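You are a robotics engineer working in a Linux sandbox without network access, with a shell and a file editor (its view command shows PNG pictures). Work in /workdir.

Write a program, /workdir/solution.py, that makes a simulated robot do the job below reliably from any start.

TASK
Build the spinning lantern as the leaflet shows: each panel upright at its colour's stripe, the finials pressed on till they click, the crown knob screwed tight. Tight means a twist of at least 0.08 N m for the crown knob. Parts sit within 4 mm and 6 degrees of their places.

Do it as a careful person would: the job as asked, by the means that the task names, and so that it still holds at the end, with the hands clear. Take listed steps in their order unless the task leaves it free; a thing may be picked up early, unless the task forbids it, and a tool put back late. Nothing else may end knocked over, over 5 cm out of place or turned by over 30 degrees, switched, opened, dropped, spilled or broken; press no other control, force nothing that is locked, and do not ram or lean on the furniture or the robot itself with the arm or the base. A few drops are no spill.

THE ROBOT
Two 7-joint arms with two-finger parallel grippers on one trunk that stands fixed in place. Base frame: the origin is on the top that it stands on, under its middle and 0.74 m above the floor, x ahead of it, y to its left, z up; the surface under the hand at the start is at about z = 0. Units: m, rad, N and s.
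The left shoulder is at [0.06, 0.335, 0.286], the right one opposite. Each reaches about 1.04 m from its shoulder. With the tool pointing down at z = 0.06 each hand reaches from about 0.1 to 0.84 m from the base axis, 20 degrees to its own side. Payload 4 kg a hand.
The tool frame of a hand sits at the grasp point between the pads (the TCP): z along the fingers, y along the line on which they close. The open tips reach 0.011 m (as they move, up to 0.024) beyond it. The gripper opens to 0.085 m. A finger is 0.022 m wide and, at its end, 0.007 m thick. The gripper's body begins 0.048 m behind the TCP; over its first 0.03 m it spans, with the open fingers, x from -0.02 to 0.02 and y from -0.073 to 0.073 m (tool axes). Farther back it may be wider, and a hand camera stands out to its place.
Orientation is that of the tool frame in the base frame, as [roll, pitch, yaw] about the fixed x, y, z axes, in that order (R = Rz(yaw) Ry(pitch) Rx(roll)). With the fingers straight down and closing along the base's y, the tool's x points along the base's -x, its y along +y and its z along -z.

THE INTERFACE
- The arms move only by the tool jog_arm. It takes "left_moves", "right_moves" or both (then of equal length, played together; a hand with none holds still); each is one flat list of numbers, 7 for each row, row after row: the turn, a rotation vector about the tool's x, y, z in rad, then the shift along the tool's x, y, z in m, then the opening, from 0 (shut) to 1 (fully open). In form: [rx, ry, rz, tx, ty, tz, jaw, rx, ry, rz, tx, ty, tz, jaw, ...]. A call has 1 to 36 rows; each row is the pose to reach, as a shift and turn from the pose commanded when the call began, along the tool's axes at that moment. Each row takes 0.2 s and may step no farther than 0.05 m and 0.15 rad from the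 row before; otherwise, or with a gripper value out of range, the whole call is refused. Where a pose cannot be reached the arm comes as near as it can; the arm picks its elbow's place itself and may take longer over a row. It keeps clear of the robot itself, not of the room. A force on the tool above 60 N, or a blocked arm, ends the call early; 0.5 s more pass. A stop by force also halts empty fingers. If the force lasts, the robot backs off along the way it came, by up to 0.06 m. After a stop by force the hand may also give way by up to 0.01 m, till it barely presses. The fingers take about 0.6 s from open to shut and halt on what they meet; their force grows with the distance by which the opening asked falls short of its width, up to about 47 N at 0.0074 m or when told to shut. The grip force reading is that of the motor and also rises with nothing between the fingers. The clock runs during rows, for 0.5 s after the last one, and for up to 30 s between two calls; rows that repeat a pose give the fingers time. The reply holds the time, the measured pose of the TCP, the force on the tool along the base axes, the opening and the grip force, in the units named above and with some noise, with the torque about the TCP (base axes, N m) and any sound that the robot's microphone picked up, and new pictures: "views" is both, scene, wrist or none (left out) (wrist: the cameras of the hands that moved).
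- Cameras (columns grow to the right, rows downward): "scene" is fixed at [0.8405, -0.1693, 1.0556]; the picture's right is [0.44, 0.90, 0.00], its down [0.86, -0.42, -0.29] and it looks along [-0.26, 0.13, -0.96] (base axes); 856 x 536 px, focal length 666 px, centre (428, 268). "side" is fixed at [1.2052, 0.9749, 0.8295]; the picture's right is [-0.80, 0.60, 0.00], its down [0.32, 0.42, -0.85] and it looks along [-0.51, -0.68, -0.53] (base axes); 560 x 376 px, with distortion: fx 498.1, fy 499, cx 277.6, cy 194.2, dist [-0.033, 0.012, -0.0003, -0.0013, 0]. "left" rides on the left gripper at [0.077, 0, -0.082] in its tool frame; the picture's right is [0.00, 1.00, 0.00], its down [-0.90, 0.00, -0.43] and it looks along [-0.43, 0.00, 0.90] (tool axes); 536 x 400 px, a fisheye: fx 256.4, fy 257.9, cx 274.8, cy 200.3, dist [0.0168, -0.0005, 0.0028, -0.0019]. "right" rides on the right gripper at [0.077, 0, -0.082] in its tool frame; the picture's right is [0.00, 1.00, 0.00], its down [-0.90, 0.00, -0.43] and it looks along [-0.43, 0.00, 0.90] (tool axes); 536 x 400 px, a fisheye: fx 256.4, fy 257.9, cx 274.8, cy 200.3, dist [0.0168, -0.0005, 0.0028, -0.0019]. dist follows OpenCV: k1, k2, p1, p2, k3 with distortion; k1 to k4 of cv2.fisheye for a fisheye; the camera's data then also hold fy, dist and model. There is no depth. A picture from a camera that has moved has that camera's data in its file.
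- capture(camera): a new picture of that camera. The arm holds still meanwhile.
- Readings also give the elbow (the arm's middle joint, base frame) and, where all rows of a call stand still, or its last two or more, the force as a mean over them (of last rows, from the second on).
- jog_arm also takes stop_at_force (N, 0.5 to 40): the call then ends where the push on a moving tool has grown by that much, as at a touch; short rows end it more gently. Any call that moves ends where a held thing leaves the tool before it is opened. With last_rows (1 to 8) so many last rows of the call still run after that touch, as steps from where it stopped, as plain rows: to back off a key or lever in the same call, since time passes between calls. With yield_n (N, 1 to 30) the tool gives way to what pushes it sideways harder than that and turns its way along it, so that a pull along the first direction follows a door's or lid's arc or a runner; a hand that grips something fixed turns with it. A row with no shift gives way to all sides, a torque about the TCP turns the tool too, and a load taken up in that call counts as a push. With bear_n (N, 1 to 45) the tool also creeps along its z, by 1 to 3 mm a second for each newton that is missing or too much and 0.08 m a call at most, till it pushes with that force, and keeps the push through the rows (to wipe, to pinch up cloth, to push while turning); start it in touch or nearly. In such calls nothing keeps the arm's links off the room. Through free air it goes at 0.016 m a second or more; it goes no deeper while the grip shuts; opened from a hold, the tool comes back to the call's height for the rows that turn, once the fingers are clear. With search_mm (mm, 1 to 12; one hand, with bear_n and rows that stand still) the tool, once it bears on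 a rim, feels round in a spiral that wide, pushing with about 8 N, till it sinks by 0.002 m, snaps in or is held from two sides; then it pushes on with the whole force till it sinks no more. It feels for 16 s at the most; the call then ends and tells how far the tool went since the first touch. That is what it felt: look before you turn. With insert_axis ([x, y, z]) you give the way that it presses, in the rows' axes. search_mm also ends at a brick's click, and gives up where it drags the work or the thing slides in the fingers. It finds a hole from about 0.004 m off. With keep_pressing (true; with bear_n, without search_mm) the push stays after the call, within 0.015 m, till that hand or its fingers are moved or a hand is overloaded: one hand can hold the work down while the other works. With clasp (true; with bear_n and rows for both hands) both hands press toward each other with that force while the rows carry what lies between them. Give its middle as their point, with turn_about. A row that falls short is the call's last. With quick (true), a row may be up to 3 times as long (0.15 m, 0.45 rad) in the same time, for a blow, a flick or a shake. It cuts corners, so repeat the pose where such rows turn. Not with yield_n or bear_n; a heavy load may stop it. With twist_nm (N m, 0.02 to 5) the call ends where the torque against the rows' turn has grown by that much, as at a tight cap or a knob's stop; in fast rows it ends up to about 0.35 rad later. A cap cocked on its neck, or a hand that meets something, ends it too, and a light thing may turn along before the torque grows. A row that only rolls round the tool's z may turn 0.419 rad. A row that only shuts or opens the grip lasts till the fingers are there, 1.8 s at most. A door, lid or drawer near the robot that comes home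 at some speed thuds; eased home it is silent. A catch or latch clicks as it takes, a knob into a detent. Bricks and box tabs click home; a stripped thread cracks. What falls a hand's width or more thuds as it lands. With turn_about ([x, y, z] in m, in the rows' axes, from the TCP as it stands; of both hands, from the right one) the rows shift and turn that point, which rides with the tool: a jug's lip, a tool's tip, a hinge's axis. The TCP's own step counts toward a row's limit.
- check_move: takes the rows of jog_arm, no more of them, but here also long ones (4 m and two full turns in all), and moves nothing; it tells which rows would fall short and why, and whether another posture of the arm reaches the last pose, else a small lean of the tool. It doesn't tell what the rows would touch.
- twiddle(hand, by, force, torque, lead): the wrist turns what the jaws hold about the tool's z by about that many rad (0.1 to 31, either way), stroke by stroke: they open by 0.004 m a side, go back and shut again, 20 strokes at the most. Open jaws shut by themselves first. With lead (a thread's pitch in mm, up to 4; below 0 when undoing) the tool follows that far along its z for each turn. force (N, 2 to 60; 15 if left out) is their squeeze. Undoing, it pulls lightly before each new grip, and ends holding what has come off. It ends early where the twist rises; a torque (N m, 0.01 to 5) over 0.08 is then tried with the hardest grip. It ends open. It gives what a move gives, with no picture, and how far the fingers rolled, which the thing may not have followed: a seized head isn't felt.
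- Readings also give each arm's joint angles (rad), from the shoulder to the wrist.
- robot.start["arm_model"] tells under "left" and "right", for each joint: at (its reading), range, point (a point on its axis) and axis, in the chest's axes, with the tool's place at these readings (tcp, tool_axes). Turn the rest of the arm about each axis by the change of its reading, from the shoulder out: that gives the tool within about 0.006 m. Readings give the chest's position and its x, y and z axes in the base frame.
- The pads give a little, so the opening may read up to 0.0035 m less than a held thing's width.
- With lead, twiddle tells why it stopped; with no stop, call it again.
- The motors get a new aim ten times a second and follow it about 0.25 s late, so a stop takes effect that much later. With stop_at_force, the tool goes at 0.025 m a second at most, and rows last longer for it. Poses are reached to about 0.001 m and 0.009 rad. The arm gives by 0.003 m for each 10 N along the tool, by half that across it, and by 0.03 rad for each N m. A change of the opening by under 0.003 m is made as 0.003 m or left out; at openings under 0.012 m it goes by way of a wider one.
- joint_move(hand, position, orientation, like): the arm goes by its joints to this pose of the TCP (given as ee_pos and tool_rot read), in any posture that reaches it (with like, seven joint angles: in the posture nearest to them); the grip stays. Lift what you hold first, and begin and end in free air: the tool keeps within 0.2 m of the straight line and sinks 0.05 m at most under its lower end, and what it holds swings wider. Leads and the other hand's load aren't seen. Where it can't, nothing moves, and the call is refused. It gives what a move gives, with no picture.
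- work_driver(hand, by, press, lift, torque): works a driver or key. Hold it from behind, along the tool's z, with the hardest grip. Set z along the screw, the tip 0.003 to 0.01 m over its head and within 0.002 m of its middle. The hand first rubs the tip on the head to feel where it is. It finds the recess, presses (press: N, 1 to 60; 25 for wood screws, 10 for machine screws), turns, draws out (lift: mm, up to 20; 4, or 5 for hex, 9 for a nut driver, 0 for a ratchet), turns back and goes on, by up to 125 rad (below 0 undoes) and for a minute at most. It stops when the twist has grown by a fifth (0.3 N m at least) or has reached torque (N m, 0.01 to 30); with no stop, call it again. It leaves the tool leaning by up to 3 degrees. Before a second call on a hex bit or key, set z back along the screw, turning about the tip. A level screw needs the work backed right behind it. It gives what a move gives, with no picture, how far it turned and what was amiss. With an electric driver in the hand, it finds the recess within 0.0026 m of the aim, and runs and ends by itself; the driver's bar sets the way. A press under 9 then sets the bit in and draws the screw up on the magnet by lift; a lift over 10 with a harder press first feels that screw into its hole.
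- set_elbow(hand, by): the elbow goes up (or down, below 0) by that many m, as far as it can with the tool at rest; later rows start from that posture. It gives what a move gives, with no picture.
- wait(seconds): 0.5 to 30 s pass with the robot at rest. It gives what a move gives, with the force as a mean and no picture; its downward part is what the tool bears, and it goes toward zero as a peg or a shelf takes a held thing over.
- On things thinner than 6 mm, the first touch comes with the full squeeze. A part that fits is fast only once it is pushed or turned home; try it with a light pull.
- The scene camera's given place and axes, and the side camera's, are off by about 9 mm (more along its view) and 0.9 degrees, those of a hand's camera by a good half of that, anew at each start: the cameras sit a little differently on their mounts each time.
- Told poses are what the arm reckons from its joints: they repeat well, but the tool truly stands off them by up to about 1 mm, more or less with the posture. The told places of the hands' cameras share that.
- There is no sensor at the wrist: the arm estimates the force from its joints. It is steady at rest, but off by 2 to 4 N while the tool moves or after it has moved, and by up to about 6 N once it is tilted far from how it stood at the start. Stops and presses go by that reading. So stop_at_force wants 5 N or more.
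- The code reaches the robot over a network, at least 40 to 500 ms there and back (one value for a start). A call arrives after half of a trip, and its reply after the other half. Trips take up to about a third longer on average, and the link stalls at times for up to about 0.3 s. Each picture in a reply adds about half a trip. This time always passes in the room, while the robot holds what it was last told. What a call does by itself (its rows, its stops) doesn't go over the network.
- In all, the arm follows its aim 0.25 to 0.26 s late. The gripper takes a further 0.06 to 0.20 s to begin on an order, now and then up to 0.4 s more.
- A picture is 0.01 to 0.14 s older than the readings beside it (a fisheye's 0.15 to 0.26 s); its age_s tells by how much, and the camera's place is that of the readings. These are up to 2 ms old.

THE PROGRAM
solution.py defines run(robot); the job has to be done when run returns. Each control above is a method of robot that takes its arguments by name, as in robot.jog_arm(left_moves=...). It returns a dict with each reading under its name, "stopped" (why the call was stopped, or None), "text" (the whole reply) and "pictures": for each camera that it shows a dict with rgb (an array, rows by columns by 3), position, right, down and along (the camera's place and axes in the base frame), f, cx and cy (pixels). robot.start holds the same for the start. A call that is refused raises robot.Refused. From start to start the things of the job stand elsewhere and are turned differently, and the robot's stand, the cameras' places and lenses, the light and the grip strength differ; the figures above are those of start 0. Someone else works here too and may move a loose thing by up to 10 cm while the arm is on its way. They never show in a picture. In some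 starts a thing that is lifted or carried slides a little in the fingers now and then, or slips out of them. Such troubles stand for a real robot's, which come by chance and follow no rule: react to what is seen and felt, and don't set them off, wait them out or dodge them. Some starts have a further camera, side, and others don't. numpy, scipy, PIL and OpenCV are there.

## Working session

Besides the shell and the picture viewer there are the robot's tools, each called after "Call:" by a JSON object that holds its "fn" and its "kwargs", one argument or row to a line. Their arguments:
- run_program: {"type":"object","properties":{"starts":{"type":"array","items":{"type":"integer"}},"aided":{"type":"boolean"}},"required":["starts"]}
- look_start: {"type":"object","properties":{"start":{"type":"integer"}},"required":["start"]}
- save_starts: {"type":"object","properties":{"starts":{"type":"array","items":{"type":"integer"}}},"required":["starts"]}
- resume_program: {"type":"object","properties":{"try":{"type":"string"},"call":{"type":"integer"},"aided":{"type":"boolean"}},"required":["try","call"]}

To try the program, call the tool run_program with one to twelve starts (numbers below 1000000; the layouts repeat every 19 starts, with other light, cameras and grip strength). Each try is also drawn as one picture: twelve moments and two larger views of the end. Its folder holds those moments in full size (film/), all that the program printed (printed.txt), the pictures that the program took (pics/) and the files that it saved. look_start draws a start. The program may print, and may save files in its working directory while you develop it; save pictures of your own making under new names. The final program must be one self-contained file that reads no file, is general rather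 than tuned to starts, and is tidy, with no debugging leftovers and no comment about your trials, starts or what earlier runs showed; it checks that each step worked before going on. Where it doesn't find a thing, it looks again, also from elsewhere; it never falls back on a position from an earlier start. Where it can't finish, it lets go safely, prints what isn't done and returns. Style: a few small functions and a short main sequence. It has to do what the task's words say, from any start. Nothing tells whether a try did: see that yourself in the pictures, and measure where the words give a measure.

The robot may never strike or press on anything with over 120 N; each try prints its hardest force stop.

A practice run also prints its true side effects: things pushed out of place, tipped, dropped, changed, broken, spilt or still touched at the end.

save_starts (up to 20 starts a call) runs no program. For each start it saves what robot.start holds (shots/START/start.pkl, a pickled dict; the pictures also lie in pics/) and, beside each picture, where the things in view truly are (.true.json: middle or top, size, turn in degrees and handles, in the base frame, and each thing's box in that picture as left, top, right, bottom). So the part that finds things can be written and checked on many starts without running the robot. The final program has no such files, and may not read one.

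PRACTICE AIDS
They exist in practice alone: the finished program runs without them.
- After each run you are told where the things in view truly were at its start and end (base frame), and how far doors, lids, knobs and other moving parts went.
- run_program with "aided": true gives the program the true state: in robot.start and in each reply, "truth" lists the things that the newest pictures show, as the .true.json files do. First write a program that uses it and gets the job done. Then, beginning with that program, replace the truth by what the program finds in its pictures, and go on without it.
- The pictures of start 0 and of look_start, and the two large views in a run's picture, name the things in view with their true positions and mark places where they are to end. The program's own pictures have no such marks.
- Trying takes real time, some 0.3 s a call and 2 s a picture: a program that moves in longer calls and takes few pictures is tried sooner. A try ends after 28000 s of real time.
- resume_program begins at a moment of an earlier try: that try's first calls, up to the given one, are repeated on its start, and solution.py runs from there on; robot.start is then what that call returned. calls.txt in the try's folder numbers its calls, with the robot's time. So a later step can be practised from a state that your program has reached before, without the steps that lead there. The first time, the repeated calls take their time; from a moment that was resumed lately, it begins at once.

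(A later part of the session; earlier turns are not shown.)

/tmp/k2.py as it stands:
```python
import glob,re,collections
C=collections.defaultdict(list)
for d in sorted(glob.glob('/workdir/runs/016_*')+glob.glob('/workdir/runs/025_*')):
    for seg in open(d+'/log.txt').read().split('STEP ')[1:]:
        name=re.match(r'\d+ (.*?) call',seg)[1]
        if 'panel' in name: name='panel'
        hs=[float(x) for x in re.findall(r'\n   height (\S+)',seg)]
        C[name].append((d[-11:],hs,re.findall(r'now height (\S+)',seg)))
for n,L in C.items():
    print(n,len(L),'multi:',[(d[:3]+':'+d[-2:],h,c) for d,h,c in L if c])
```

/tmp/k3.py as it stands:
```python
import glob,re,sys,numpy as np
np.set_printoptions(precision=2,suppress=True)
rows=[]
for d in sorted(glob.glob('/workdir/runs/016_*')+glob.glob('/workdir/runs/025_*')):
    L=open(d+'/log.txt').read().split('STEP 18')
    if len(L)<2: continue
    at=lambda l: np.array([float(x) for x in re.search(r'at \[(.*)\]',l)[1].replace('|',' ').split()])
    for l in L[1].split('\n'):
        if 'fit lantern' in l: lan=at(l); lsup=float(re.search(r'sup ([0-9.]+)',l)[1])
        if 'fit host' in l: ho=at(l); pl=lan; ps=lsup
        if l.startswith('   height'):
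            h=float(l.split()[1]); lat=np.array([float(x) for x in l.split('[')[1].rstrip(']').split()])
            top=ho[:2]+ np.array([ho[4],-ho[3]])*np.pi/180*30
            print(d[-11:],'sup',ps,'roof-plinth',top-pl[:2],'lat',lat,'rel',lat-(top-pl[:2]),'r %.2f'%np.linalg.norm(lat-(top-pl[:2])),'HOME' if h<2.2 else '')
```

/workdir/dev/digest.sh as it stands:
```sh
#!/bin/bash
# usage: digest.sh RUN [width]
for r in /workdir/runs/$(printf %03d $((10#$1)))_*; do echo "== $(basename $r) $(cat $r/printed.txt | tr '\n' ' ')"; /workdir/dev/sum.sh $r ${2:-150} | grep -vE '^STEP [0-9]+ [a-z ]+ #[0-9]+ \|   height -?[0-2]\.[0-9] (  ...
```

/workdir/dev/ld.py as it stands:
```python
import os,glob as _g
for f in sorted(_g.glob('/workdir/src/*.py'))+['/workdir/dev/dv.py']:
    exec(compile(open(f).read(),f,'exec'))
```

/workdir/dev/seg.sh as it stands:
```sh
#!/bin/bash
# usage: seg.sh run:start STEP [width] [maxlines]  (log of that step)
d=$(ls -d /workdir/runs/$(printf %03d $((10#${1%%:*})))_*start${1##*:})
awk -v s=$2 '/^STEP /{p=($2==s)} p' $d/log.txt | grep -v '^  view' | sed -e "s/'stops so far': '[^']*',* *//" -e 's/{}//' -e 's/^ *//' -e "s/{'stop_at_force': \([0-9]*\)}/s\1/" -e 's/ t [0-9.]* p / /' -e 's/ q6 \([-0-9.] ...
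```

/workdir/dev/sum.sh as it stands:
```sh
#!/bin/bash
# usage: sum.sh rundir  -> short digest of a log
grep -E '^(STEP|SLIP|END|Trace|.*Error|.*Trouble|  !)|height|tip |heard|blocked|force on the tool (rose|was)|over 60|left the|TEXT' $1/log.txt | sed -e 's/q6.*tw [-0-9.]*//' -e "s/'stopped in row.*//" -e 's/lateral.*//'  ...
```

Call:
{"fn": "run_program", "kwargs": {
  "starts": [67,68,69,70,71,72,73,74,75,76,96,97]
}}

```text
start 67: the program ran to its end; ended at 1092 s after 471 calls; force stops 0; side effects: none; picture: runs/026_start67/film.png
truly, at the start (base frame, m): lantern plinth middle [0.552, 0.107, 0.013], turned -82.0 degrees; battery tea light middle [0.712, -0.179, 0.014], turned 100.0 degrees; battery tea light middle [0.665, -0.058, 0.019], turned 90.0 degrees; lantern spindle middle [0.556, 0.269, 0.068], turned 93.0 degrees; picture drum middle [0.587, -0.09, 0.028], turned 90.0 degrees; vane wheel middle [0.482, -0.052, 0.018], turned -124.0 degrees; grooved post middle [0.66, 0.275, 0.082], turned 93.0 degrees; grooved post middle [0.608, 0.272, 0.082], turned 93.0 degrees; grooved post middle [0.504, 0.267, 0.082], turned 93.0 degrees; grooved post middle [0.452, 0.264, 0.082], turned 93.0 degrees; red lantern panel middle [0.65, -0.225, 0.061], turned 90.0 degrees; yellow lantern panel middle [0.592, -0.225, 0.061], turned 90.0 degrees; green lantern panel middle [0.534, -0.225, 0.061], turned 90.0 degrees; blue lantern panel middle [0.476, -0.225, 0.061], turned 90.0 degrees; roof frame middle [0.459, 0.475, 0.023], turned 71.0 degrees; corner finial middle [0.658, 0.335, 0.019], turned 93.0 degrees
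truly, at the end (base frame, m): lantern plinth middle [0.552, 0.107, 0.013], turned -82.0 degrees; battery tea light middle [0.549, 0.135, 0.029], turned -165.0 degrees; battery tea light middle [0.556, 0.08, 0.029], turned 105.0 degrees; lantern spindle middle [0.552, 0.107, 0.068], turned 87.0 degrees; picture drum middle [0.551, 0.107, 0.091], turned 126.0 degrees; vane wheel middle [0.552, 0.107, 0.121], turned -73.0 degrees; grooved post middle [0.49, 0.154, 0.081], turned 98.0 degrees; grooved post middle [0.614, 0.06, 0.081], turned 99.0 degrees; grooved post middle [0.599, 0.169, 0.081], turned 99.0 degrees; grooved post middle [0.505, 0.045, 0.081], turned 98.0 degrees; red lantern panel middle [0.497, 0.099, 0.079], turned -82.0 degrees; yellow lantern panel middle [0.558, 0.053, 0.079], turned -172.0 degrees; green lantern panel middle [0.607, 0.115, 0.079], turned -82.0 degrees; blue lantern panel middle [0.544, 0.162, 0.079], turned -171.0 degrees; roof frame middle [0.551, 0.108, 0.151], turned 8.0 degrees; corner finial middle [0.505, 0.045, 0.153], turned 100.0 degrees

start 68: the program ran to its end; ended at 1400 s after 550 calls; force stops 0; side effects: none; picture: runs/026_start68/film.png
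truly, at the start (base frame, m): lantern plinth middle [0.51, 0.009, 0.013], turned 100.0 degrees; battery tea light middle [0.705, -0.267, 0.016], turned 1.0 degrees; battery tea light middle [0.706, -0.137, 0.015], turned 19.0 degrees; lantern spindle middle [0.556, 0.171, 0.068], turned 88.0 degrees; picture drum middle [0.621, -0.138, 0.028], turned -76.0 degrees; vane wheel middle [0.492, -0.16, 0.018], turned -145.0 degrees; grooved post middle [0.66, 0.168, 0.082], turned 88.0 degrees; grooved post middle [0.608, 0.17, 0.082], turned 88.0 degrees; grooved post middle [0.504, 0.173, 0.082], turned 88.0 degrees; grooved post middle [0.452, 0.174, 0.082], turned 88.0 degrees; red lantern panel middle [0.65, -0.325, 0.061], turned 90.0 degrees; yellow lantern panel middle [0.592, -0.325, 0.061], turned 90.0 degrees; green lantern panel middle [0.534, -0.325, 0.061], turned 90.0 degrees; blue lantern panel middle [0.476, -0.325, 0.061], turned 90.0 degrees; roof frame middle [0.456, 0.361, 0.023], turned 15.0 degrees; corner finial middle [0.624, 0.24, 0.016], turned -129.0 degrees
truly, at the end (base frame, m): lantern plinth middle [0.51, 0.009, 0.013], turned 99.0 degrees; battery tea light middle [0.515, -0.018, 0.029], turned 95.0 degrees; battery tea light middle [0.506, 0.037, 0.029], turned 104.0 degrees; lantern spindle middle [0.51, 0.009, 0.068], turned 7.0 degrees; picture drum middle [0.51, 0.009, 0.091], turned -51.0 degrees; vane wheel middle [0.51, 0.008, 0.121], turned -132.0 degrees; grooved post middle [0.447, 0.055, 0.081], turned 9.0 degrees; grooved post middle [0.573, -0.037, 0.081], turned 10.0 degrees; grooved post middle [0.464, -0.054, 0.081], turned 9.0 degrees; grooved post middle [0.556, 0.072, 0.081], turned 99.0 degrees; red lantern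 panel middle [0.564, 0.017, 0.079], turned -82.0 degrees; yellow lantern panel middle [0.502, 0.064, 0.079], turned 8.0 degrees; green lantern panel middle [0.455, 0.001, 0.079], turned 98.0 degrees; blue lantern panel middle [0.518, -0.046, 0.079], turned 8.0 degrees; roof frame middle [0.509, 0.01, 0.151], turned 8.0 degrees; corner finial middle [0.556, 0.071, 0.153], turned 81.0 degrees

start 69: the program ran to its end; ended at 991 s after 443 calls; force stops 0; side effects: none; picture: runs/026_start69/film.png
truly, at the start (base frame, m): lantern plinth middle [0.555, 0.077, 0.013], turned 89.0 degrees; battery tea light middle [0.705, -0.122, 0.016], turned -44.0 degrees; battery tea light middle [0.712, -0.243, 0.014], turned 155.0 degrees; lantern spindle middle [0.565, 0.216, 0.068], turned 92.0 degrees; picture drum middle [0.627, -0.059, 0.025], turned -104.0 degrees; vane wheel middle [0.478, -0.103, 0.018], turned -52.0 degrees; grooved post middle [0.669, 0.22, 0.082], turned 92.0 degrees; grooved post middle [0.617, 0.218, 0.082], turned 92.0 degrees; grooved post middle [0.513, 0.214, 0.082], turned 92.0 degrees; grooved post middle [0.461, 0.212, 0.082], turned 92.0 degrees; red lantern panel middle [0.65, -0.275, 0.061], turned 90.0 degrees; yellow lantern panel middle [0.592, -0.275, 0.061], turned 90.0 degrees; green lantern panel middle [0.534, -0.275, 0.061], turned 90.0 degrees; blue lantern panel middle [0.476, -0.275, 0.061], turned 90.0 degrees; roof frame middle [0.461, 0.394, 0.023], turned -168.0 degrees; corner finial middle [0.643, 0.258, 0.016], turned 60.0 degrees
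truly, at the end (base frame, m): lantern plinth middle [0.555, 0.077, 0.013], turned 89.0 degrees; battery tea light middle [0.556, 0.105, 0.029], turned -47.0 degrees; battery tea light middle [0.554, 0.049, 0.029], turned -90.0 degrees; lantern spindle middle [0.555, 0.076, 0.068], turned 63.0 degrees; picture drum middle [0.555, 0.077, 0.091], turned -88.0 degrees; vane wheel middle [0.554, 0.077, 0.121], turned -22.0 degrees; grooved post middle [0.501, 0.133, 0.081], turned 89.0 degrees; grooved post middle [0.609, 0.02, 0.081], turned 89.0 degrees; grooved post middle [0.611, 0.131, 0.081], turned 89.0 degrees; grooved post middle [0.499, 0.022, 0.081], turned 89.0 degrees; red lantern panel middle [0.609, 0.075, 0.079], turned -92.0 degrees; yellow lantern panel middle [0.556, 0.132, 0.079], turned 179.0 degrees; green lantern panel middle [0.499, 0.078, 0.079], turned 89.0 degrees; blue lantern panel middle [0.554, 0.021, 0.079], turned 179.0 degrees; roof frame middle [0.555, 0.077, 0.151], turned 179.0 degrees; corner finial middle [0.499, 0.023, 0.153], turned 33.0 degrees
Not done: no finial was found

start 70: the program ran to its end; ended at 1039 s after 442 calls; force stops 0; side effects: none; picture: runs/026_start70/film.png
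truly, at the start (base frame, m): lantern plinth middle [0.568, 0.111, 0.013], turned 165.0 degrees; battery tea light middle [0.704, -0.277, 0.016], turned -13.0 degrees; battery tea light middle [0.705, -0.21, 0.016], turned 71.0 degrees; lantern spindle middle [0.565, 0.27, 0.068], turned 90.0 degrees; picture drum middle [0.632, -0.064, 0.028], turned 90.0 degrees; vane wheel middle [0.487, -0.09, 0.018], turned 90.0 degrees; grooved post middle [0.669, 0.27, 0.082], turned 90.0 degrees; grooved post middle [0.617, 0.27, 0.082], turned 90.0 degrees; grooved post middle [0.513, 0.27, 0.082], turned 90.0 degrees; grooved post middle [0.461, 0.27, 0.082], turned 90.0 degrees; red lantern panel middle [0.65, -0.225, 0.061], turned 90.0 degrees; yellow lantern panel middle [0.592, -0.225, 0.061], turned 90.0 degrees; green lantern panel middle [0.534, -0.225, 0.061], turned 90.0 degrees; blue lantern panel middle [0.476, -0.225, 0.061], turned 90.0 degrees; roof frame middle [0.456, 0.472, 0.023], turned -159.0 degrees; corner finial middle [0.67, 0.33, 0.019], turned 90.0 degrees
truly, at the end (base frame, m): lantern plinth middle [0.568, 0.111, 0.013], turned 165.0 degrees; battery tea light middle [0.541, 0.119, 0.029], turned 30.0 degrees; battery tea light middle [0.596, 0.104, 0.029], turned -6.0 degrees; lantern spindle middle [0.568, 0.111, 0.068], turned 31.0 degrees; picture drum middle [0.568, 0.11, 0.091], turned 118.0 degrees; vane wheel middle [0.568, 0.11, 0.121], turned 157.0 degrees; grooved post middle [0.529, 0.178, 0.081], turned 75.0 degrees; grooved post middle [0.5, 0.072, 0.081], turned 75.0 degrees; grooved post middle [0.606, 0.043, 0.081], turned 75.0 degrees; grooved post middle [0.635, 0.149, 0.081], turned 75.0 degrees; red lantern panel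 middle [0.583, 0.164, 0.079], turned 164.0 degrees; yellow lantern panel middle [0.515, 0.126, 0.079], turned -106.0 degrees; green lantern panel middle [0.553, 0.058, 0.079], turned 164.0 degrees; blue lantern panel middle [0.621, 0.096, 0.079], turned -106.0 degrees; roof frame middle [0.567, 0.11, 0.151], turned 165.0 degrees; corner finial middle [0.606, 0.043, 0.153], turned 12.0 degrees

start 71: the program ran to its end; ended at 1076 s after 423 calls; force stops 0; side effects: none; picture: runs/026_start71/film.png
truly, at the start (base frame, m): lantern plinth middle [0.546, 0.014, 0.013], turned -7.0 degrees; battery tea light middle [0.693, -0.232, 0.019], turned -177.0 degrees; battery tea light middle [0.703, -0.17, 0.019], turned 43.0 degrees; lantern spindle middle [0.557, 0.168, 0.068], turned 88.0 degrees; picture drum middle [0.612, -0.173, 0.028], turned -177.0 degrees; vane wheel middle [0.513, -0.144, 0.018], turned -165.0 degrees; grooved post middle [0.661, 0.165, 0.082], turned 88.0 degrees; grooved post middle [0.609, 0.166, 0.082], turned 88.0 degrees; grooved post middle [0.505, 0.169, 0.082], turned 88.0 degrees; grooved post middle [0.453, 0.171, 0.082], turned 88.0 degrees; red lantern panel middle [0.683, -0.32, 0.061], turned 89.0 degrees; yellow lantern panel middle [0.625, -0.319, 0.061], turned 89.0 degrees; green lantern panel middle [0.567, -0.318, 0.061], turned 89.0 degrees; blue lantern panel middle [0.509, -0.316, 0.061], turned 89.0 degrees; roof frame middle [0.48, 0.359, 0.023], turned -144.0 degrees; corner finial middle [0.664, 0.225, 0.019], turned 88.0 degrees
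truly, at the end (base frame, m): lantern plinth middle [0.546, 0.015, 0.013], turned -8.0 degrees; battery tea light middle [0.518, 0.018, 0.029], turned -78.0 degrees; battery tea light middle [0.575, 0.012, 0.029], turned 57.0 degrees; lantern spindle middle [0.546, 0.015, 0.068], turned 93.0 degrees; picture drum middle [0.546, 0.015, 0.091], turned 177.0 degrees; vane wheel middle [0.546, 0.015, 0.121], turned -102.0 degrees; grooved post middle [0.593, -0.047, 0.081], turned 83.0 degrees; grooved post middle [0.608, 0.062, 0.081], turned 81.0 degrees; grooved post middle [0.484, -0.032, 0.081], turned 82.0 degrees; grooved post middle [0.499, 0.077, 0.081], turned 82.0 degrees; red lantern panel middle [0.539, -0.04, 0.079], turned 172.0 degrees; yellow lantern panel middle [0.601, 0.008, 0.079], turned -98.0 degrees; green lantern panel middle [0.554, 0.07, 0.079], turned 172.0 degrees; blue lantern panel middle [0.491, 0.023, 0.079], turned 82.0 degrees; roof frame middle [0.547, 0.016, 0.151], turned 172.0 degrees; corner finial middle [0.608, 0.062, 0.153], turned 122.0 degrees

start 72: the program ran to its end; ended at 1309 s after 535 calls; force stops 0; side effects: none; picture: runs/026_start72/film.png
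truly, at the start (base frame, m): lantern plinth middle [0.57, 0.019, 0.013], turned 165.0 degrees; battery tea light middle [0.695, -0.384, 0.015], turned 20.0 degrees; battery tea light middle [0.67, -0.186, 0.019], turned 22.0 degrees; lantern spindle middle [0.552, 0.168, 0.068], turned 88.0 degrees; picture drum middle [0.594, -0.136, 0.028], turned -138.0 degrees; vane wheel middle [0.495, -0.141, 0.018], turned 162.0 degrees; grooved post middle [0.656, 0.164, 0.082], turned 88.0 degrees; grooved post middle [0.604, 0.166, 0.082], turned 88.0 degrees; grooved post middle [0.5, 0.169, 0.082], turned 88.0 degrees; grooved post middle [0.448, 0.171, 0.082], turned 88.0 degrees; red lantern panel middle [0.642, -0.325, 0.061], turned 87.0 degrees; yellow lantern panel middle [0.584, -0.322, 0.061], turned 87.0 degrees; green lantern panel middle [0.526, -0.319, 0.061], turned 87.0 degrees; blue lantern panel middle [0.468, -0.316, 0.061], turned 87.0 degrees; roof frame middle [0.51, 0.364, 0.023], turned 70.0 degrees; corner finial middle [0.659, 0.224, 0.019], turned 88.0 degrees
truly, at the end (base frame, m): lantern plinth middle [0.57, 0.019, 0.013], turned 165.0 degrees; battery tea light middle [0.597, 0.012, 0.029], turned 9.0 degrees; battery tea light middle [0.542, 0.026, 0.029], turned 36.0 degrees; lantern spindle middle [0.569, 0.019, 0.068], turned -143.0 degrees; picture drum middle [0.57, 0.019, 0.091], turned -126.0 degrees; vane wheel middle [0.57, 0.019, 0.121], turned 165.0 degrees; grooved post middle [0.609, -0.048, 0.081], turned 75.0 degrees; grooved post middle [0.637, 0.058, 0.081], turned 76.0 degrees; grooved post middle [0.502, -0.02, 0.081], turned 75.0 degrees; grooved post middle [0.53, 0.087, 0.081], turned 75.0 degrees; red lantern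 panel middle [0.641, -0.325, 0.061], turned 87.0 degrees; yellow lantern panel middle [0.668, -0.165, 0.01], turned 18.0 degrees; green lantern panel middle [0.556, -0.034, 0.079], turned -14.0 degrees; blue lantern panel middle [0.623, 0.004, 0.079], turned -105.0 degrees; roof frame middle [0.51, 0.364, 0.023], turned 70.0 degrees; corner finial middle [0.659, 0.224, 0.019], turned 88.0 degrees
Not done: no yellow panel was found

start 73: the program ran to its end; ended at 1075 s after 436 calls; force stops 0; side effects: none; picture: runs/026_start73/film.png
truly, at the start (base frame, m): lantern plinth middle [0.499, 0.002, 0.013], turned 103.0 degrees; battery tea light middle [0.647, -0.403, 0.011], turned -113.0 degrees; battery tea light middle [0.705, -0.23, 0.015], turned -89.0 degrees; lantern spindle middle [0.563, 0.162, 0.068], turned 89.0 degrees; picture drum middle [0.582, -0.142, 0.028], turned -16.0 degrees; vane wheel middle [0.486, -0.153, 0.018], turned 159.0 degrees; grooved post middle [0.667, 0.159, 0.082], turned 89.0 degrees; grooved post middle [0.615, 0.161, 0.082], turned 89.0 degrees; grooved post middle [0.511, 0.163, 0.082], turned 89.0 degrees; grooved post middle [0.459, 0.165, 0.082], turned 89.0 degrees; red lantern panel middle [0.648, -0.318, 0.061], turned 89.0 degrees; yellow lantern panel middle [0.59, -0.318, 0.061], turned 89.0 degrees; green lantern panel middle [0.532, -0.317, 0.061], turned 89.0 degrees; blue lantern panel middle [0.474, -0.316, 0.061], turned 89.0 degrees; roof frame middle [0.483, 0.337, 0.023], turned 104.0 degrees; corner finial middle [0.656, 0.224, 0.016], turned -94.0 degrees
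truly, at the end (base frame, m): lantern plinth middle [0.499, 0.002, 0.013], turned 102.0 degrees; battery tea light middle [0.505, -0.025, 0.029], turned -1.0 degrees; battery tea light middle [0.494, 0.03, 0.029], turned -95.0 degrees; lantern spindle middle [0.499, 0.002, 0.068], turned 21.0 degrees; picture drum middle [0.5, 0.002, 0.091], turned -66.0 degrees; vane wheel middle [0.499, 0.002, 0.121], turned 167.0 degrees; grooved post middle [0.434, 0.044, 0.081], turned 12.0 degrees; grooved post middle [0.565, -0.04, 0.081], turned 12.0 degrees; grooved post middle [0.457, -0.063, 0.081], turned 12.0 degrees; grooved post middle [0.541, 0.068, 0.081], turned 102.0 degrees; red lantern panel middle [0.553, 0.014, 0.079], turned -78.0 degrees; yellow lantern panel middle [0.487, 0.056, 0.079], turned 12.0 degrees; green lantern panel middle [0.445, -0.009, 0.079], turned 102.0 degrees; blue lantern panel middle [0.51, -0.052, 0.079], turned 12.0 degrees; roof frame middle [0.498, 0.003, 0.151], turned 102.0 degrees; corner finial middle [0.541, 0.068, 0.153], turned 127.0 degrees

start 74: the program ran to its end; ended at 1279 s after 490 calls; force stops 0; side effects: none; picture: runs/026_start74/film.png
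truly, at the start (base frame, m): lantern plinth middle [0.498, -0.002, 0.013], turned 90.0 degrees; battery tea light middle [0.693, -0.253, 0.019], turned -31.0 degrees; battery tea light middle [0.675, -0.162, 0.019], turned 0.0 degrees; lantern spindle middle [0.573, 0.164, 0.068], turned 94.0 degrees; picture drum middle [0.587, -0.19, 0.028], turned 90.0 degrees; vane wheel middle [0.448, -0.142, 0.018], turned -159.0 degrees; grooved post middle [0.676, 0.171, 0.082], turned 94.0 degrees; grooved post middle [0.624, 0.168, 0.082], turned 94.0 degrees; grooved post middle [0.521, 0.161, 0.082], turned 94.0 degrees; grooved post middle [0.469, 0.157, 0.082], turned 94.0 degrees; red lantern panel middle [0.65, -0.325, 0.061], turned 90.0 degrees; yellow lantern panel middle [0.592, -0.325, 0.061], turned 90.0 degrees; green lantern panel middle [0.534, -0.325, 0.061], turned 90.0 degrees; blue lantern panel middle [0.476, -0.325, 0.061], turned 90.0 degrees; roof frame middle [0.486, 0.347, 0.023], turned -73.0 degrees; corner finial middle [0.669, 0.214, 0.016], turned -173.0 degrees
truly, at the end (base frame, m): lantern plinth middle [0.498, -0.002, 0.013], turned 90.0 degrees; battery tea light middle [0.498, -0.029, 0.029], turned -55.0 degrees; battery tea light middle [0.498, 0.027, 0.029], turned 25.0 degrees; lantern spindle middle [0.498, -0.002, 0.068], turned -148.0 degrees; picture drum middle [0.497, -0.002, 0.091], turned 90.0 degrees; vane wheel middle [0.498, -0.002, 0.121], turned -118.0 degrees; grooved post middle [0.442, 0.053, 0.081], turned 90.0 degrees; grooved post middle [0.553, -0.056, 0.081], turned 91.0 degrees; grooved post middle [0.552, 0.053, 0.081], turned 90.0 degrees; grooved post middle [0.443, -0.057, 0.081], turned 1.0 degrees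; red lantern panel middle [0.553, -0.002, 0.079], turned -90.0 degrees; yellow lantern panel middle [0.498, 0.054, 0.079], turned 0.0 degrees; green lantern panel middle [0.443, -0.001, 0.079], turned 89.0 degrees; blue lantern panel middle [0.497, -0.057, 0.079], turned 0.0 degrees; roof frame middle [0.498, -0.001, 0.151], turned -89.0 degrees; corner finial middle [0.442, 0.053, 0.153], turned 64.0 degrees

start 75: the program ran to its end; ended at 1163 s after 459 calls; force stops 0; side effects: none; picture: runs/026_start75/film.png
truly, at the start (base frame, m): lantern plinth middle [0.493, 0.022, 0.013], turned 101.0 degrees; battery tea light middle [0.622, -0.217, 0.019], turned -172.0 degrees; battery tea light middle [0.559, -0.233, 0.019], turned 95.0 degrees; lantern spindle middle [0.565, 0.17, 0.068], turned 90.0 degrees; picture drum middle [0.649, -0.081, 0.02], turned -4.0 degrees; vane wheel middle [0.505, -0.148, 0.018], turned 44.0 degrees; grooved post middle [0.669, 0.17, 0.082], turned 90.0 degrees; grooved post middle [0.617, 0.17, 0.082], turned 90.0 degrees; grooved post middle [0.513, 0.17, 0.082], turned 90.0 degrees; grooved post middle [0.461, 0.17, 0.082], turned 90.0 degrees; red lantern panel middle [0.65, -0.325, 0.061], turned 90.0 degrees; yellow lantern panel middle [0.592, -0.325, 0.061], turned 90.0 degrees; green lantern panel middle [0.534, -0.325, 0.061], turned 90.0 degrees; blue lantern panel middle [0.476, -0.325, 0.061], turned 90.0 degrees; roof frame middle [0.466, 0.333, 0.023], turned 87.0 degrees; corner finial middle [0.67, 0.23, 0.019], turned 90.0 degrees
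truly, at the end (base frame, m): lantern plinth middle [0.493, 0.022, 0.013], turned 101.0 degrees; battery tea light middle [0.488, 0.049, 0.029], turned 130.0 degrees; battery tea light middle [0.499, -0.005, 0.029], turned -109.0 degrees; lantern spindle middle [0.493, 0.022, 0.068], turned 21.0 degrees; picture drum middle [0.493, 0.022, 0.091], turned 21.0 degrees; vane wheel middle [0.493, 0.022, 0.121], turned 63.0 degrees; grooved post middle [0.557, -0.022, 0.081], turned 100.0 degrees; grooved post middle [0.449, -0.042, 0.081], turned 12.0 degrees; grooved post middle [0.429, 0.066, 0.081], turned 10.0 degrees; grooved post middle [0.537, 0.086, 0.081], turned 101.0 degrees; red lantern panel middle [0.547, 0.033, 0.079], turned -79.0 degrees; yellow lantern panel middle [0.482, 0.076, 0.079], turned 11.0 degrees; green lantern panel middle [0.439, 0.012, 0.079], turned 100.0 degrees; blue lantern panel middle [0.503, -0.032, 0.079], turned 11.0 degrees; roof frame middle [0.493, 0.023, 0.151], turned 10.0 degrees; corner finial middle [0.449, -0.042, 0.153], turned 90.0 degrees

start 76: the program ran to its end; ended at 1072 s after 457 calls; force stops 0; side effects: none; picture: runs/026_start76/film.png
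truly, at the start (base frame, m): lantern plinth middle [0.578, -0.002, 0.013], turned -10.0 degrees; battery tea light middle [0.665, -0.22, 0.019], turned 90.0 degrees; battery tea light middle [0.707, -0.144, 0.015], turned 28.0 degrees; lantern spindle middle [0.534, 0.158, 0.068], turned 89.0 degrees; picture drum middle [0.588, -0.147, 0.028], turned -58.0 degrees; vane wheel middle [0.487, -0.19, 0.018], turned 90.0 degrees; grooved post middle [0.638, 0.156, 0.082], turned 89.0 degrees; grooved post middle [0.586, 0.157, 0.082], turned 89.0 degrees; grooved post middle [0.482, 0.16, 0.082], turned 89.0 degrees; grooved post middle [0.43, 0.161, 0.082], turned 89.0 degrees; red lantern panel middle [0.65, -0.325, 0.061], turned 90.0 degrees; yellow lantern panel middle [0.592, -0.325, 0.061], turned 90.0 degrees; green lantern panel middle [0.534, -0.325, 0.061], turned 90.0 degrees; blue lantern panel middle [0.476, -0.325, 0.061], turned 90.0 degrees; roof frame middle [0.482, 0.391, 0.023], turned -143.0 degrees; corner finial middle [0.641, 0.216, 0.019], turned 89.0 degrees
truly, at the end (base frame, m): lantern plinth middle [0.578, -0.002, 0.013], turned -10.0 degrees; battery tea light middle [0.607, -0.007, 0.029], turned -174.0 degrees; battery tea light middle [0.551, 0.003, 0.029], turned 22.0 degrees; lantern spindle middle [0.578, -0.002, 0.068], turned -155.0 degrees; picture drum middle [0.579, -0.002, 0.091], turned -55.0 degrees; vane wheel middle [0.578, -0.002, 0.121], turned 139.0 degrees; grooved post middle [0.624, -0.066, 0.081], turned 80.0 degrees; grooved post middle [0.642, 0.043, 0.081], turned 81.0 degrees; grooved post middle [0.515, -0.047, 0.081], turned 82.0 degrees; grooved post middle [0.533, 0.062, 0.081], turned 79.0 degrees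; red lantern panel middle [0.569, -0.056, 0.079], turned -10.0 degrees; yellow lantern panel middle [0.633, -0.012, 0.079], turned -100.0 degrees; green lantern panel middle [0.588, 0.052, 0.079], turned 170.0 degrees; blue lantern panel middle [0.524, 0.008, 0.079], turned 80.0 degrees; roof frame middle [0.579, -0.002, 0.151], turned 81.0 degrees; corner finial middle [0.642, 0.043, 0.153], turned 123.0 degrees

start 96: the program ran to its end; ended at 1295 s after 484 calls; force stops 0; side effects: none; picture: runs/026_start96/film.png
truly, at the start (base frame, m): lantern plinth middle [0.541, 0.108, 0.013], turned -58.0 degrees; battery tea light middle [0.444, -0.274, 0.016], turned 33.0 degrees; battery tea light middle [0.669, -0.111, 0.019], turned -17.0 degrees; lantern spindle middle [0.565, 0.27, 0.068], turned 90.0 degrees; picture drum middle [0.6, -0.087, 0.028], turned 91.0 degrees; vane wheel middle [0.466, -0.074, 0.018], turned 86.0 degrees; grooved post middle [0.669, 0.27, 0.082], turned 90.0 degrees; grooved post middle [0.617, 0.27, 0.082], turned 90.0 degrees; grooved post middle [0.513, 0.27, 0.082], turned 90.0 degrees; grooved post middle [0.461, 0.27, 0.082], turned 90.0 degrees; red lantern panel middle [0.666, -0.22, 0.061], turned 91.0 degrees; yellow lantern panel middle [0.608, -0.222, 0.061], turned 91.0 degrees; green lantern panel middle [0.55, -0.223, 0.061], turned 91.0 degrees; blue lantern panel middle [0.492, -0.224, 0.061], turned 91.0 degrees; roof frame middle [0.48, 0.479, 0.023], turned -144.0 degrees; corner finial middle [0.67, 0.33, 0.019], turned 90.0 degrees
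truly, at the end (base frame, m): lantern plinth middle [0.541, 0.108, 0.013], turned -58.0 degrees; battery tea light middle [0.526, 0.132, 0.029], turned -28.0 degrees; battery tea light middle [0.557, 0.085, 0.029], turned 74.0 degrees; lantern spindle middle [0.541, 0.108, 0.068], turned 36.0 degrees; picture drum middle [0.541, 0.107, 0.091], turned 90.0 degrees; vane wheel middle [0.541, 0.108, 0.121], turned 139.0 degrees; grooved post middle [0.465, 0.125, 0.081], turned 33.0 degrees; grooved post middle [0.617, 0.091, 0.081], turned 33.0 degrees; grooved post middle [0.558, 0.184, 0.081], turned 32.0 degrees; grooved post middle [0.524, 0.032, 0.081], turned 32.0 degrees; red lantern panel middle [0.494, 0.079, 0.079], turned 122.0 degrees; yellow lantern panel middle [0.57, 0.061, 0.079], turned -148.0 degrees; green lantern panel middle [0.588, 0.137, 0.079], turned 122.0 degrees; blue lantern panel middle [0.511, 0.155, 0.079], turned -148.0 degrees; roof frame middle [0.541, 0.108, 0.151], turned -147.0 degrees; corner finial middle [0.524, 0.032, 0.153], turned 105.0 degrees

start 97: the program ran to its end; ended at 1047 s after 433 calls; force stops 0; side effects: none; picture: runs/026_start97/film.png
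truly, at the start (base frame, m): lantern plinth middle [0.605, 0.013, 0.013], turned 18.0 degrees; battery tea light middle [0.704, -0.327, 0.016], turned -134.0 degrees; battery tea light middle [0.683, -0.226, 0.019], turned 95.0 degrees; lantern spindle middle [0.547, 0.165, 0.068], turned 89.0 degrees; picture drum middle [0.587, -0.19, 0.028], turned 90.0 degrees; vane wheel middle [0.501, -0.176, 0.018], turned 71.0 degrees; grooved post middle [0.651, 0.163, 0.082], turned 89.0 degrees; grooved post middle [0.599, 0.164, 0.082], turned 89.0 degrees; grooved post middle [0.495, 0.166, 0.082], turned 89.0 degrees; grooved post middle [0.443, 0.167, 0.082], turned 89.0 degrees; red lantern panel middle [0.65, -0.325, 0.061], turned 90.0 degrees; yellow lantern panel middle [0.592, -0.325, 0.061], turned 90.0 degrees; green lantern panel middle [0.534, -0.325, 0.061], turned 90.0 degrees; blue lantern panel middle [0.476, -0.325, 0.061], turned 90.0 degrees; roof frame middle [0.468, 0.355, 0.023], turned -79.0 degrees; corner finial middle [0.653, 0.223, 0.019], turned 89.0 degrees
truly, at the end (base frame, m): lantern plinth middle [0.605, 0.014, 0.013], turned 17.0 degrees; battery tea light middle [0.578, 0.006, 0.029], turned -111.0 degrees; battery tea light middle [0.632, 0.022, 0.029], turned -166.0 degrees; lantern spindle middle [0.604, 0.014, 0.068], turned 34.0 degrees; picture drum middle [0.605, 0.014, 0.091], turned 113.0 degrees; vane wheel middle [0.605, 0.014, 0.121], turned 144.0 degrees; grooved post middle [0.673, -0.023, 0.081], turned 18.0 degrees; grooved post middle [0.568, -0.055, 0.081], turned 108.0 degrees; grooved post middle [0.642, 0.082, 0.081], turned 108.0 degrees; grooved post middle [0.536, 0.051, 0.081], turned 18.0 degrees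; red lantern panel middle [0.621, -0.039, 0.079], turned -163.0 degrees; yellow lantern panel middle [0.658, 0.03, 0.079], turned -73.0 degrees; green lantern panel middle [0.589, 0.067, 0.079], turned -163.0 degrees; blue lantern panel middle [0.552, -0.002, 0.079], turned 107.0 degrees; roof frame middle [0.605, 0.014, 0.151], turned -163.0 degrees; corner finial middle [0.642, 0.083, 0.153], turned 76.0 degrees
```

```bash
cd /workdir; cp -r src dev/src_026; dev/digest.sh 026 170 | head -120; sed -i 's/016_\*/026_*/; s/+glob.glob(.\/workdir\/runs\/025_\*.)//' /tmp/k3.py /tmp/k2.py; python3 /tmp/k3.py; python3 /tmp/k2.py
```

```text
== 026_start67 

STEP 5 post #142 |   height 17.0 
     ! caught; now height 16.2 |   height 15.9 
     ! caught; now height 16.7 |   height 15.5 
     ! caught; now height 16.6 |   height -1.4 
STEP 18 crown knob #428
     ! not sighted |   height 0.4  roll 16.057 roll 12.566 roll 8.762 TIGHT
   END wall 2385
== 026_start68 

STEP 4 vane wheel #131
       r #137 play5  t 296.1 p [ 0.4926 -0.1589  0.0735] err [0.0 -0.0 0.0 | 0.0 0.0 0.0] gap 0.0092 0.0 F [ 1.  -0.1  0. ]  stopped in row 5 (right hand): the held thing le
     ! grab failed |   height -0.1 
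STEP 16 finial #388
   SLIP finial [634.3 239.3 76.7 | 136.7 -78.8 41.7] |   height 1.5  |   tip at 0.3 roll 15.882 roll 12.566 roll 8.884 TIGHT
   END wall 2791
== 026_start69 Not done: no finial was found 

STEP 3 drum #110
     ! not sighted |   height -0.6 
STEP 16 finial #359
       l #366 play10  t 791.7 p [0.575  0.4171 0.0751] err [-0.0 0.0 0.0 | -0.0 0.0 -0.0] gap 0.0095 0.1 F [ 2.4 -0.5  0.2]  stopped in row 9 (left hand): the held thing lef
   SLIP finial [575.0 417.1 75.1 | 156.2 88.7 0.3] |   height 1.7  |   tip at 0.5
STEP 17 finial #425
   END wall 1919
== 026_start70 

STEP 3 drum #116 |   height -4.4 
STEP 18 crown knob #397
     ! not sighted |   height 0.5  roll 15.708 roll 12.566 roll 8.884 TIGHT
   END wall 2297
== 026_start71 
 roll 15.708 roll 12.566 roll 9.442 TIGHT
   END wall 2306
== 026_start72 Not done: no yellow panel was found 

STEP 3 drum #112 |   height 54.8 
     ! caught; now height 54.8 |   height 54.7 
     ! caught; now height 54.9 |   height 54.7 
     ! caught; now height 54.9 |   height 54.7 
     ! caught; now height 54.9 |   height 54.8 
     ! caught; now height 54.9 |   height -1.3 
STEP 11 yellow panel #303 |   height 69.2 
     ! caught; now height 69.5 |   height 79.9 
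     ! caught; now height 79.9 |   height 73.6 
     ! caught; now height 73.6 |   height 79.3 
     ! caught; now height 79.3 |   height 79.7 
     ! caught; now height 79.7 |   height 79.8 
     ! caught; now height 79.8 |   height 78.3 
     ! caught; now height 78.3 |   height 71.5 
     ! caught; now height 71.6 |   height 73.2 
     ! caught; now height 73.3 |   height 78.9 
     ! caught; now height 78.9 |   height 71.6 
     ! caught; now height 71.6 |   height 78.4 
     ! caught; now height 78.3 |   height 80.0 
     ! caught; now height 80.1 |   height 73.0 
     ! caught; now height 73.0
     ! put back
     ! not sighted
     ! not sighted
   END wall 2973
== 026_start73 

STEP 3 drum #109 |   height -5.3  roll 16.057 roll 12.566 roll 8.762 TIGHT
   END wall 2371
== 026_start74 
 roll 15.708 roll 12.566 roll 9.442 TIGHT
   END wall 2690
== 026_start75 

STEP 12 red panel #273 |   height 4.8 
     ! caught; now height -0.9
STEP 18 crown knob #406
     ! not sighted |   height 0.6  roll 16.057 roll 12.566 roll 8.779 TIGHT
   END wall 2457
== 026_start76 
 roll 15.533 roll 12.566 roll 9.442 TIGHT
   END wall 2314
== 026_start96 

STEP 12 red panel #275
       r #283 play29  t 641.0 p [ 0.5875 -0.0796  0.1616] err [0.0 -0.0 -0.0 | -0.0 0.0 -0.0] gap 0.0 32.2 F [-0.5  0.4  0.6]  stopped in row 9 (right hand): the held thing 
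   SLIP red panel [587.5 -79.6 161.6 | -134.9 107.8 10.2]
     ! grab failed
     ! not sighted |   height -0.5  roll 15.882 roll 12.566 roll 8.884 TIGHT
   END wall 2628
== 026_start97 

STEP 4 vane wheel #127
       r #134 play5  t 257.9 p [ 0.4999 -0.1731  0.0757] err [-0.0 0.0 0.0 | 0.0 0.0 -0.0] gap 0.0099 0.1 F [ 0.9 -2.8 -0.9]  stopped in row 5 (right hand): the held thing l
     ! grab failed |   height -0.5  roll 15.708 roll 12.566 roll 9.442 TIGHT
   END wall 2396
026_start67 sup 0.49 roof-plinth [-0.51  0.2 ] lat [0.1 0.2] rel [0.61 0.  ] r 0.61 HOME
026_start68 sup 0.58 roof-plinth [-0.5   0.25] lat [-0.3   0.28] rel [0.2  0.03] r 0.21 HOME
026_start70 sup 0.55 roof-plinth [-0.04  0.2 ] lat [ 0.29 -0.3 ] rel [ 0.32 -0.5 ] r 0.59 HOME
026_start71 sup 0.6 roof-plinth [-0.5  0.4] lat [-0.33  0.26] rel [ 0.17 -0.14] r 0.22 HOME
026_start73 sup 0.55 roof-plinth [-0.45 -0.2 ] lat [-0.57 -0.48] rel [-0.12 -0.27] r 0.30 HOME
026_start74 sup 0.53 roof-plinth [0.   0.46] lat [0.75 0.44] rel [ 0.75 -0.01] r 0.75 HOME
026_start75 sup 0.54 roof-plinth [-0.91  0.05] lat [-0.44 -0.43] rel [ 0.47 -0.48] r 0.67 HOME
026_start76 sup 0.57 roof-plinth [-0.3   0.46] lat [-0.   -0.02] rel [ 0.29 -0.47] r 0.56 HOME
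026_start96 sup 0.51 roof-plinth [-0.5  -0.36] lat [ 0.53 -0.52] rel [ 1.02 -0.16] r 1.04 HOME
026_start97 sup 0.63 roof-plinth [-0.2  0. ] lat [ 0.47 -0.55] rel [ 0.67 -0.55] r 0.87 HOME
tea light 24 multi: []
spindle 12 multi: []
drum 12 multi: [('026:72', [54.8, 54.7, 54.7, 54.7, 54.8, -1.3], ['54.8', '54.9', '54.9', '54.9', '54.9'])]
vane wheel 12 multi: []
post 48 multi: [('026:67', [17.0, 15.9, 15.5, -1.4], ['16.2', '16.7', '16.6'])]
panel 47 multi: [('026:72', [69.2, 79.9, 73.6, 79.3, 79.7, 79.8, 78.3, 71.5, 73.2, 78.9, 71.6, 78.4, 80.0, 73.0], ['69.5', '79.9', '73.6', '79.3', '79.7', '79.8', '78.3', '71.6', '73.3', '78.9', '71.6', '78.3', '80.1', '73.0']), ('026:75', [4.8], ['-0.9'])]
roof frame 11 multi: []
finial 44 multi: []
crown knob 10 multi: []
```

```bash
cd /workdir; dev/seg.sh 26:72 11 190 48; cat dev/show.py | head -40
```

```text
STEP 11 yellow panel call 303 cpu 69 wall 1112
PICK yellow panel right cost 0.53 grip [-0.0 -18.1 87.0 | 122.0 122.0 -10.7] open 15 own 0.1 hold [-0.0 -18.1 87.0 | 122.0 122.0 -10.7] at [585.0 -320.9 8.0 | -0.1 -2.0 -2.7] goal [515.0 33.
r #304 play10  [ 0.5641 -0.2207  0.1765] gap 0.0149 0.1 F [0.7 0.1 2.1] q 1.3 0.4 -0.15  
r #305 play8  [ 0.5814 -0.339   0.1693] gap 0.0149 0.2 F [-0.2 -2.2  1. ] q 1.1 1.2 -0.22  
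fit sight yellow panel v90 sup 0.92/155 d [-1.5 -0.4 0.0 | 0.1 0.9 -0.1] at [583.5 -321.2 8.0 | 0.0 -1.1 -2.8]
fit both yellow panel v90 sup 0.87/533 d [-0.7 0.3 0.0 | 0.2 0.4 -0.1] at [584.3 -320.5 8.0 | 0.1 -1.6 -2.8]
r #307 play2  [ 0.5787 -0.3384  0.159 ] gap 0.0149 0.0 F [ 1.2 -1.3  1.1] q 1.1 1.1 -0.22  
r #308 play13 s8 [ 0.5806 -0.3384  0.0942] gap 0.0149 0.1 F [ 1.  -2.2  2.6] q 0.9 1.1 -0.21  
r #309 play1  [ 0.5811 -0.3382  0.0954] gap 0.0027 36.1 F [ 1.6 -2.1  2.3] q 0.9 1.1 -0.21  
r #310 play10  [ 0.5799 -0.339   0.1596] gap 0.0027 35.9 F [ 0.7 -1.8  0.8] q 1.1 1.2 -0.22  
r #311 play25  [ 0.5013 -0.018   0.2849] gap 0.0027 35.6 F [ 0.7 -1.9  2.1] q 1.7 0.5 -0.26  
l #312 play7  [0.4129 0.2686 0.2899] gap 0.0289 0.0 F [ 1.6 -0.9  1.9] q 1.1 -0.0 0.03  
fit lantern plinth v91 sup 0.82/631 d [-0.5 0.8 0.7 | 0.0 -0.0 -0.3] at [568.7 19.1 0.7 | 0.0 -0.0 165.6]
fit lantern plinth v92 sup 0.71/492 d [-1.5 -0.1 -0.5 | 0.0 0.0 -0.0] at [570.2 18.8 0.1 | 0.0 0.0 165.6]
fit load yellow panel v91 sup 0.75/202 d [-0.8 -6.1 -2.0 | -1.8 0.5 0.2] at [503.5 -6.4 195.5 | -1.6 0.6 -13.6]
fit load yellow panel v92 sup 0.75/202 d [-0.8 -6.1 -2.0 | -1.8 0.5 0.2] at [503.5 -6.4 195.5 | -1.6 0.6 -13.6]
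in hand change [-3.8 -0.1 1.4 | 0.5 -1.8 -0.2] first 0.74
fit host post v91 sup 0.75/84 d [0.0 -0.1 -0.0 | 0.1 -0.1 -0.1] at [501.7 -20.4 10.6 | 0.1 0.1 165.5]
fit host post v92 sup 0.75/84 d [0.0 -0.1 -0.0 | 0.1 -0.1 -0.1] at [501.7 -20.4 10.6 | 0.1 0.1 165.5]
fit host post v91 sup 0.69/102 d [0.1 0.0 -0.0 | 0.0 0.1 -0.0] at [528.9 86.0 10.7 | -0.1 0.1 165.6]
fit host post v92 sup 0.69/102 d [0.1 0.0 -0.0 | 0.0 0.1 -0.0] at [528.9 86.0 10.7 | -0.1 0.1 165.6]
offsets [[0.3, 0.4, -0.0], [-0.3, 0.2, -0.0]]
r #315 play8  [0.5118 0.0193 0.2429] gap 0.0027 35.4 F [ 0.4 -2.8  2.6] q 1.6 0.5 -0.27  
r #316 play36 s8 [0.5129 0.0173 0.185 ] gap 0.0027 35.3 F [ 0.1 -4.9  6.5] q 1.4 0.5 -0.26 TOUCH row 20 {'stopped in row 20 (right hand)': "the force on the tool changed by as much as was as
height 69.2 lateral [ 1.0532 -1.4555]
fit lantern plinth v93 sup 0.71/943 d [0.2 -0.5 -0.3 | -0.0 -0.0 -0.4] at [568.6 19.6 0.4 | 0.0 -0.0 165.3]
fit lantern plinth v94 sup 0.63/412 d [-0.6 -0.2 -0.4 | 0.0 0.0 -0.1] at [569.2 19.7 -0.0 | 0.0 -0.0 165.2]
fit load yellow panel v93 sup 0.21/175 d [0.0 1.0 3.6 | 0.8 0.3 0.7] at [517.5 33.4 99.8 | 1.7 -0.2 -13.9]
fit load yellow panel v94 sup 0.21/175 d [0.0 1.0 3.6 | 0.8 0.3 0.7] at [517.5 33.4 99.8 | 1.7 -0.2 -13.9]
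in hand change [0.0 0.5 -3.4 | 0.2 0.8 -0.7] first 0.26
! caught; now height 69.5
r #319 play9  [0.5118 0.0185 0.24  ] gap 0.0027 35.4 F [-0.6 -1.6  1.1] q 1.6 0.5 -0.27  
r #320 play8  [ 0.5032 -0.0139  0.2842] gap 0.0027 35.6 F [ 0.9 -2.   2.6] q 1.6 0.5 -0.25  
l #321 play4  [0.4131 0.2682 0.2897] gap 0.0289 0.1 F [ 1.6 -1.1  1.9] q 1.1 -0.0 0.03  
fit lantern plinth v95 sup 0.82/640 d [0.1 -0.5 0.0 | 0.0 0.0 -0.0] at [568.6 20.2 0.4 | 0.0 -0.0 165.2]
fit lantern plinth v96 sup 0.71/490 d [-0.6 0.3 -0.4 | 0.0 0.0 -0.1] at [569.1 19.8 -0.0 | 0.0 0.0 165.1]
fit load yellow panel v95 sup 0.14/167 d [0.0 5.5 8.4 | 4.1 0.1 0.6] at [507.6 5.2 203.5 | 3.9 0.0 -14.0]
fit load yellow panel v96 sup 0.14/167 d [0.0 5.5 8.4 | 4.1 0.1 0.6] at [507.6 5.2 203.5 | 3.9 0.0 -14.0]
in hand change [0.4 0.4 -7.0 | 0.2 4.1 -0.6] first 0.22
fit host post v95 sup 0.70/83 d [-0.1 -0.0 0.0 | 0.1 0.0 0.1] at [501.5 -19.0 10.4 | 0.0 0.1 165.4]
fit host post v96 sup 0.70/83 d [-0.1 -0.0 0.0 | 0.1 0.0 0.1] at [501.5 -19.0 10.4 | 0.0 0.1 165.4]
fit host post v95 sup 0.69/112 d [0.0 -0.1 -0.0 | -0.1 0.1 -0.2] at [529.4 87.4 10.4 | -0.1 -0.1 165.1]
fit host post v96 sup 0.69/112 d [0.0 -0.1 -0.0 | -0.1 0.1 -0.2] at [529.4 87.4 10.4 | -0.1 -0.1 165.1]
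offsets [[0.1, 0.2, 0.0], [-0.3, -0.1, -0.0]]
r #324 play8  [0.5118 0.0206 0.2419] gap 0.0027 35.7 F [ 1.8 -2.5  2. ] q 1.6 0.5 -0.26  
r #325 play36 s8 [0.5121 0.0212 0.1954] gap 0.0027 35.3 F [ 1.2 -0.8  3. ] q 1.5 0.5 -0.26 TOUCH row 17 {'stopped in row 17 (right hand)': "the force on the tool changed by as much as was as
height 79.9 lateral [0.3289 0.9411]
fit lantern plinth v97 sup 0.79/887 d [-0.5 0.4 0.1 | 0.0 -0.0 -0.2] at [569.0 19.7 0.4 | 0.0 -0.0 165.1]
# usage: show.py size cols run:start:view[:label] ...   (label 'raw' = whole picture)
exec(open('/workdir/dev/ld.py').read())
size,cols=int(sys.argv[1]),int(sys.argv[2]); ims=[]; C={}
for a in sys.argv[3:]:
    r,k,n,*lab=a.split(':'); d=rundir(r+':'+k)
    if d not in C: C[d]=runviews(d),(stream(d+'/fits.pkl') if os.path.exists(d+'/fits.pkl') else [])
    V,F=C[d]; v=V[int(n)]
    if lab==['raw']:
        im=cv2.resize(v.rgb.astype(np.uint8)[:,:,::-1],(size,size*400//536),interpolation=cv2.INTER_AREA); cv2.putText(im,a,(3,14),0,.45,(255,0,255),1); ims.append(im); continue
    for f in F:
        if f['n']==int(n) and (not lab or f['label']==lab[0]):
            v.blockers=blk(f); ims.append(overlay(v,[(PARTS[f['part']].solids,f['pose'])],size=size,pad=25,label=f"{k}:{n} {f['label']} {f['part']} {f['support']:.2f}"))
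grid(ims,cols)
```

```bash
cd /workdir; python3 dev/show.py 400 3 26:72:91:load 26:72:93:load 26:72:95:load 26:72:92:load 26:72:94:load 26:72:96:load
```

```text
(no output)
```

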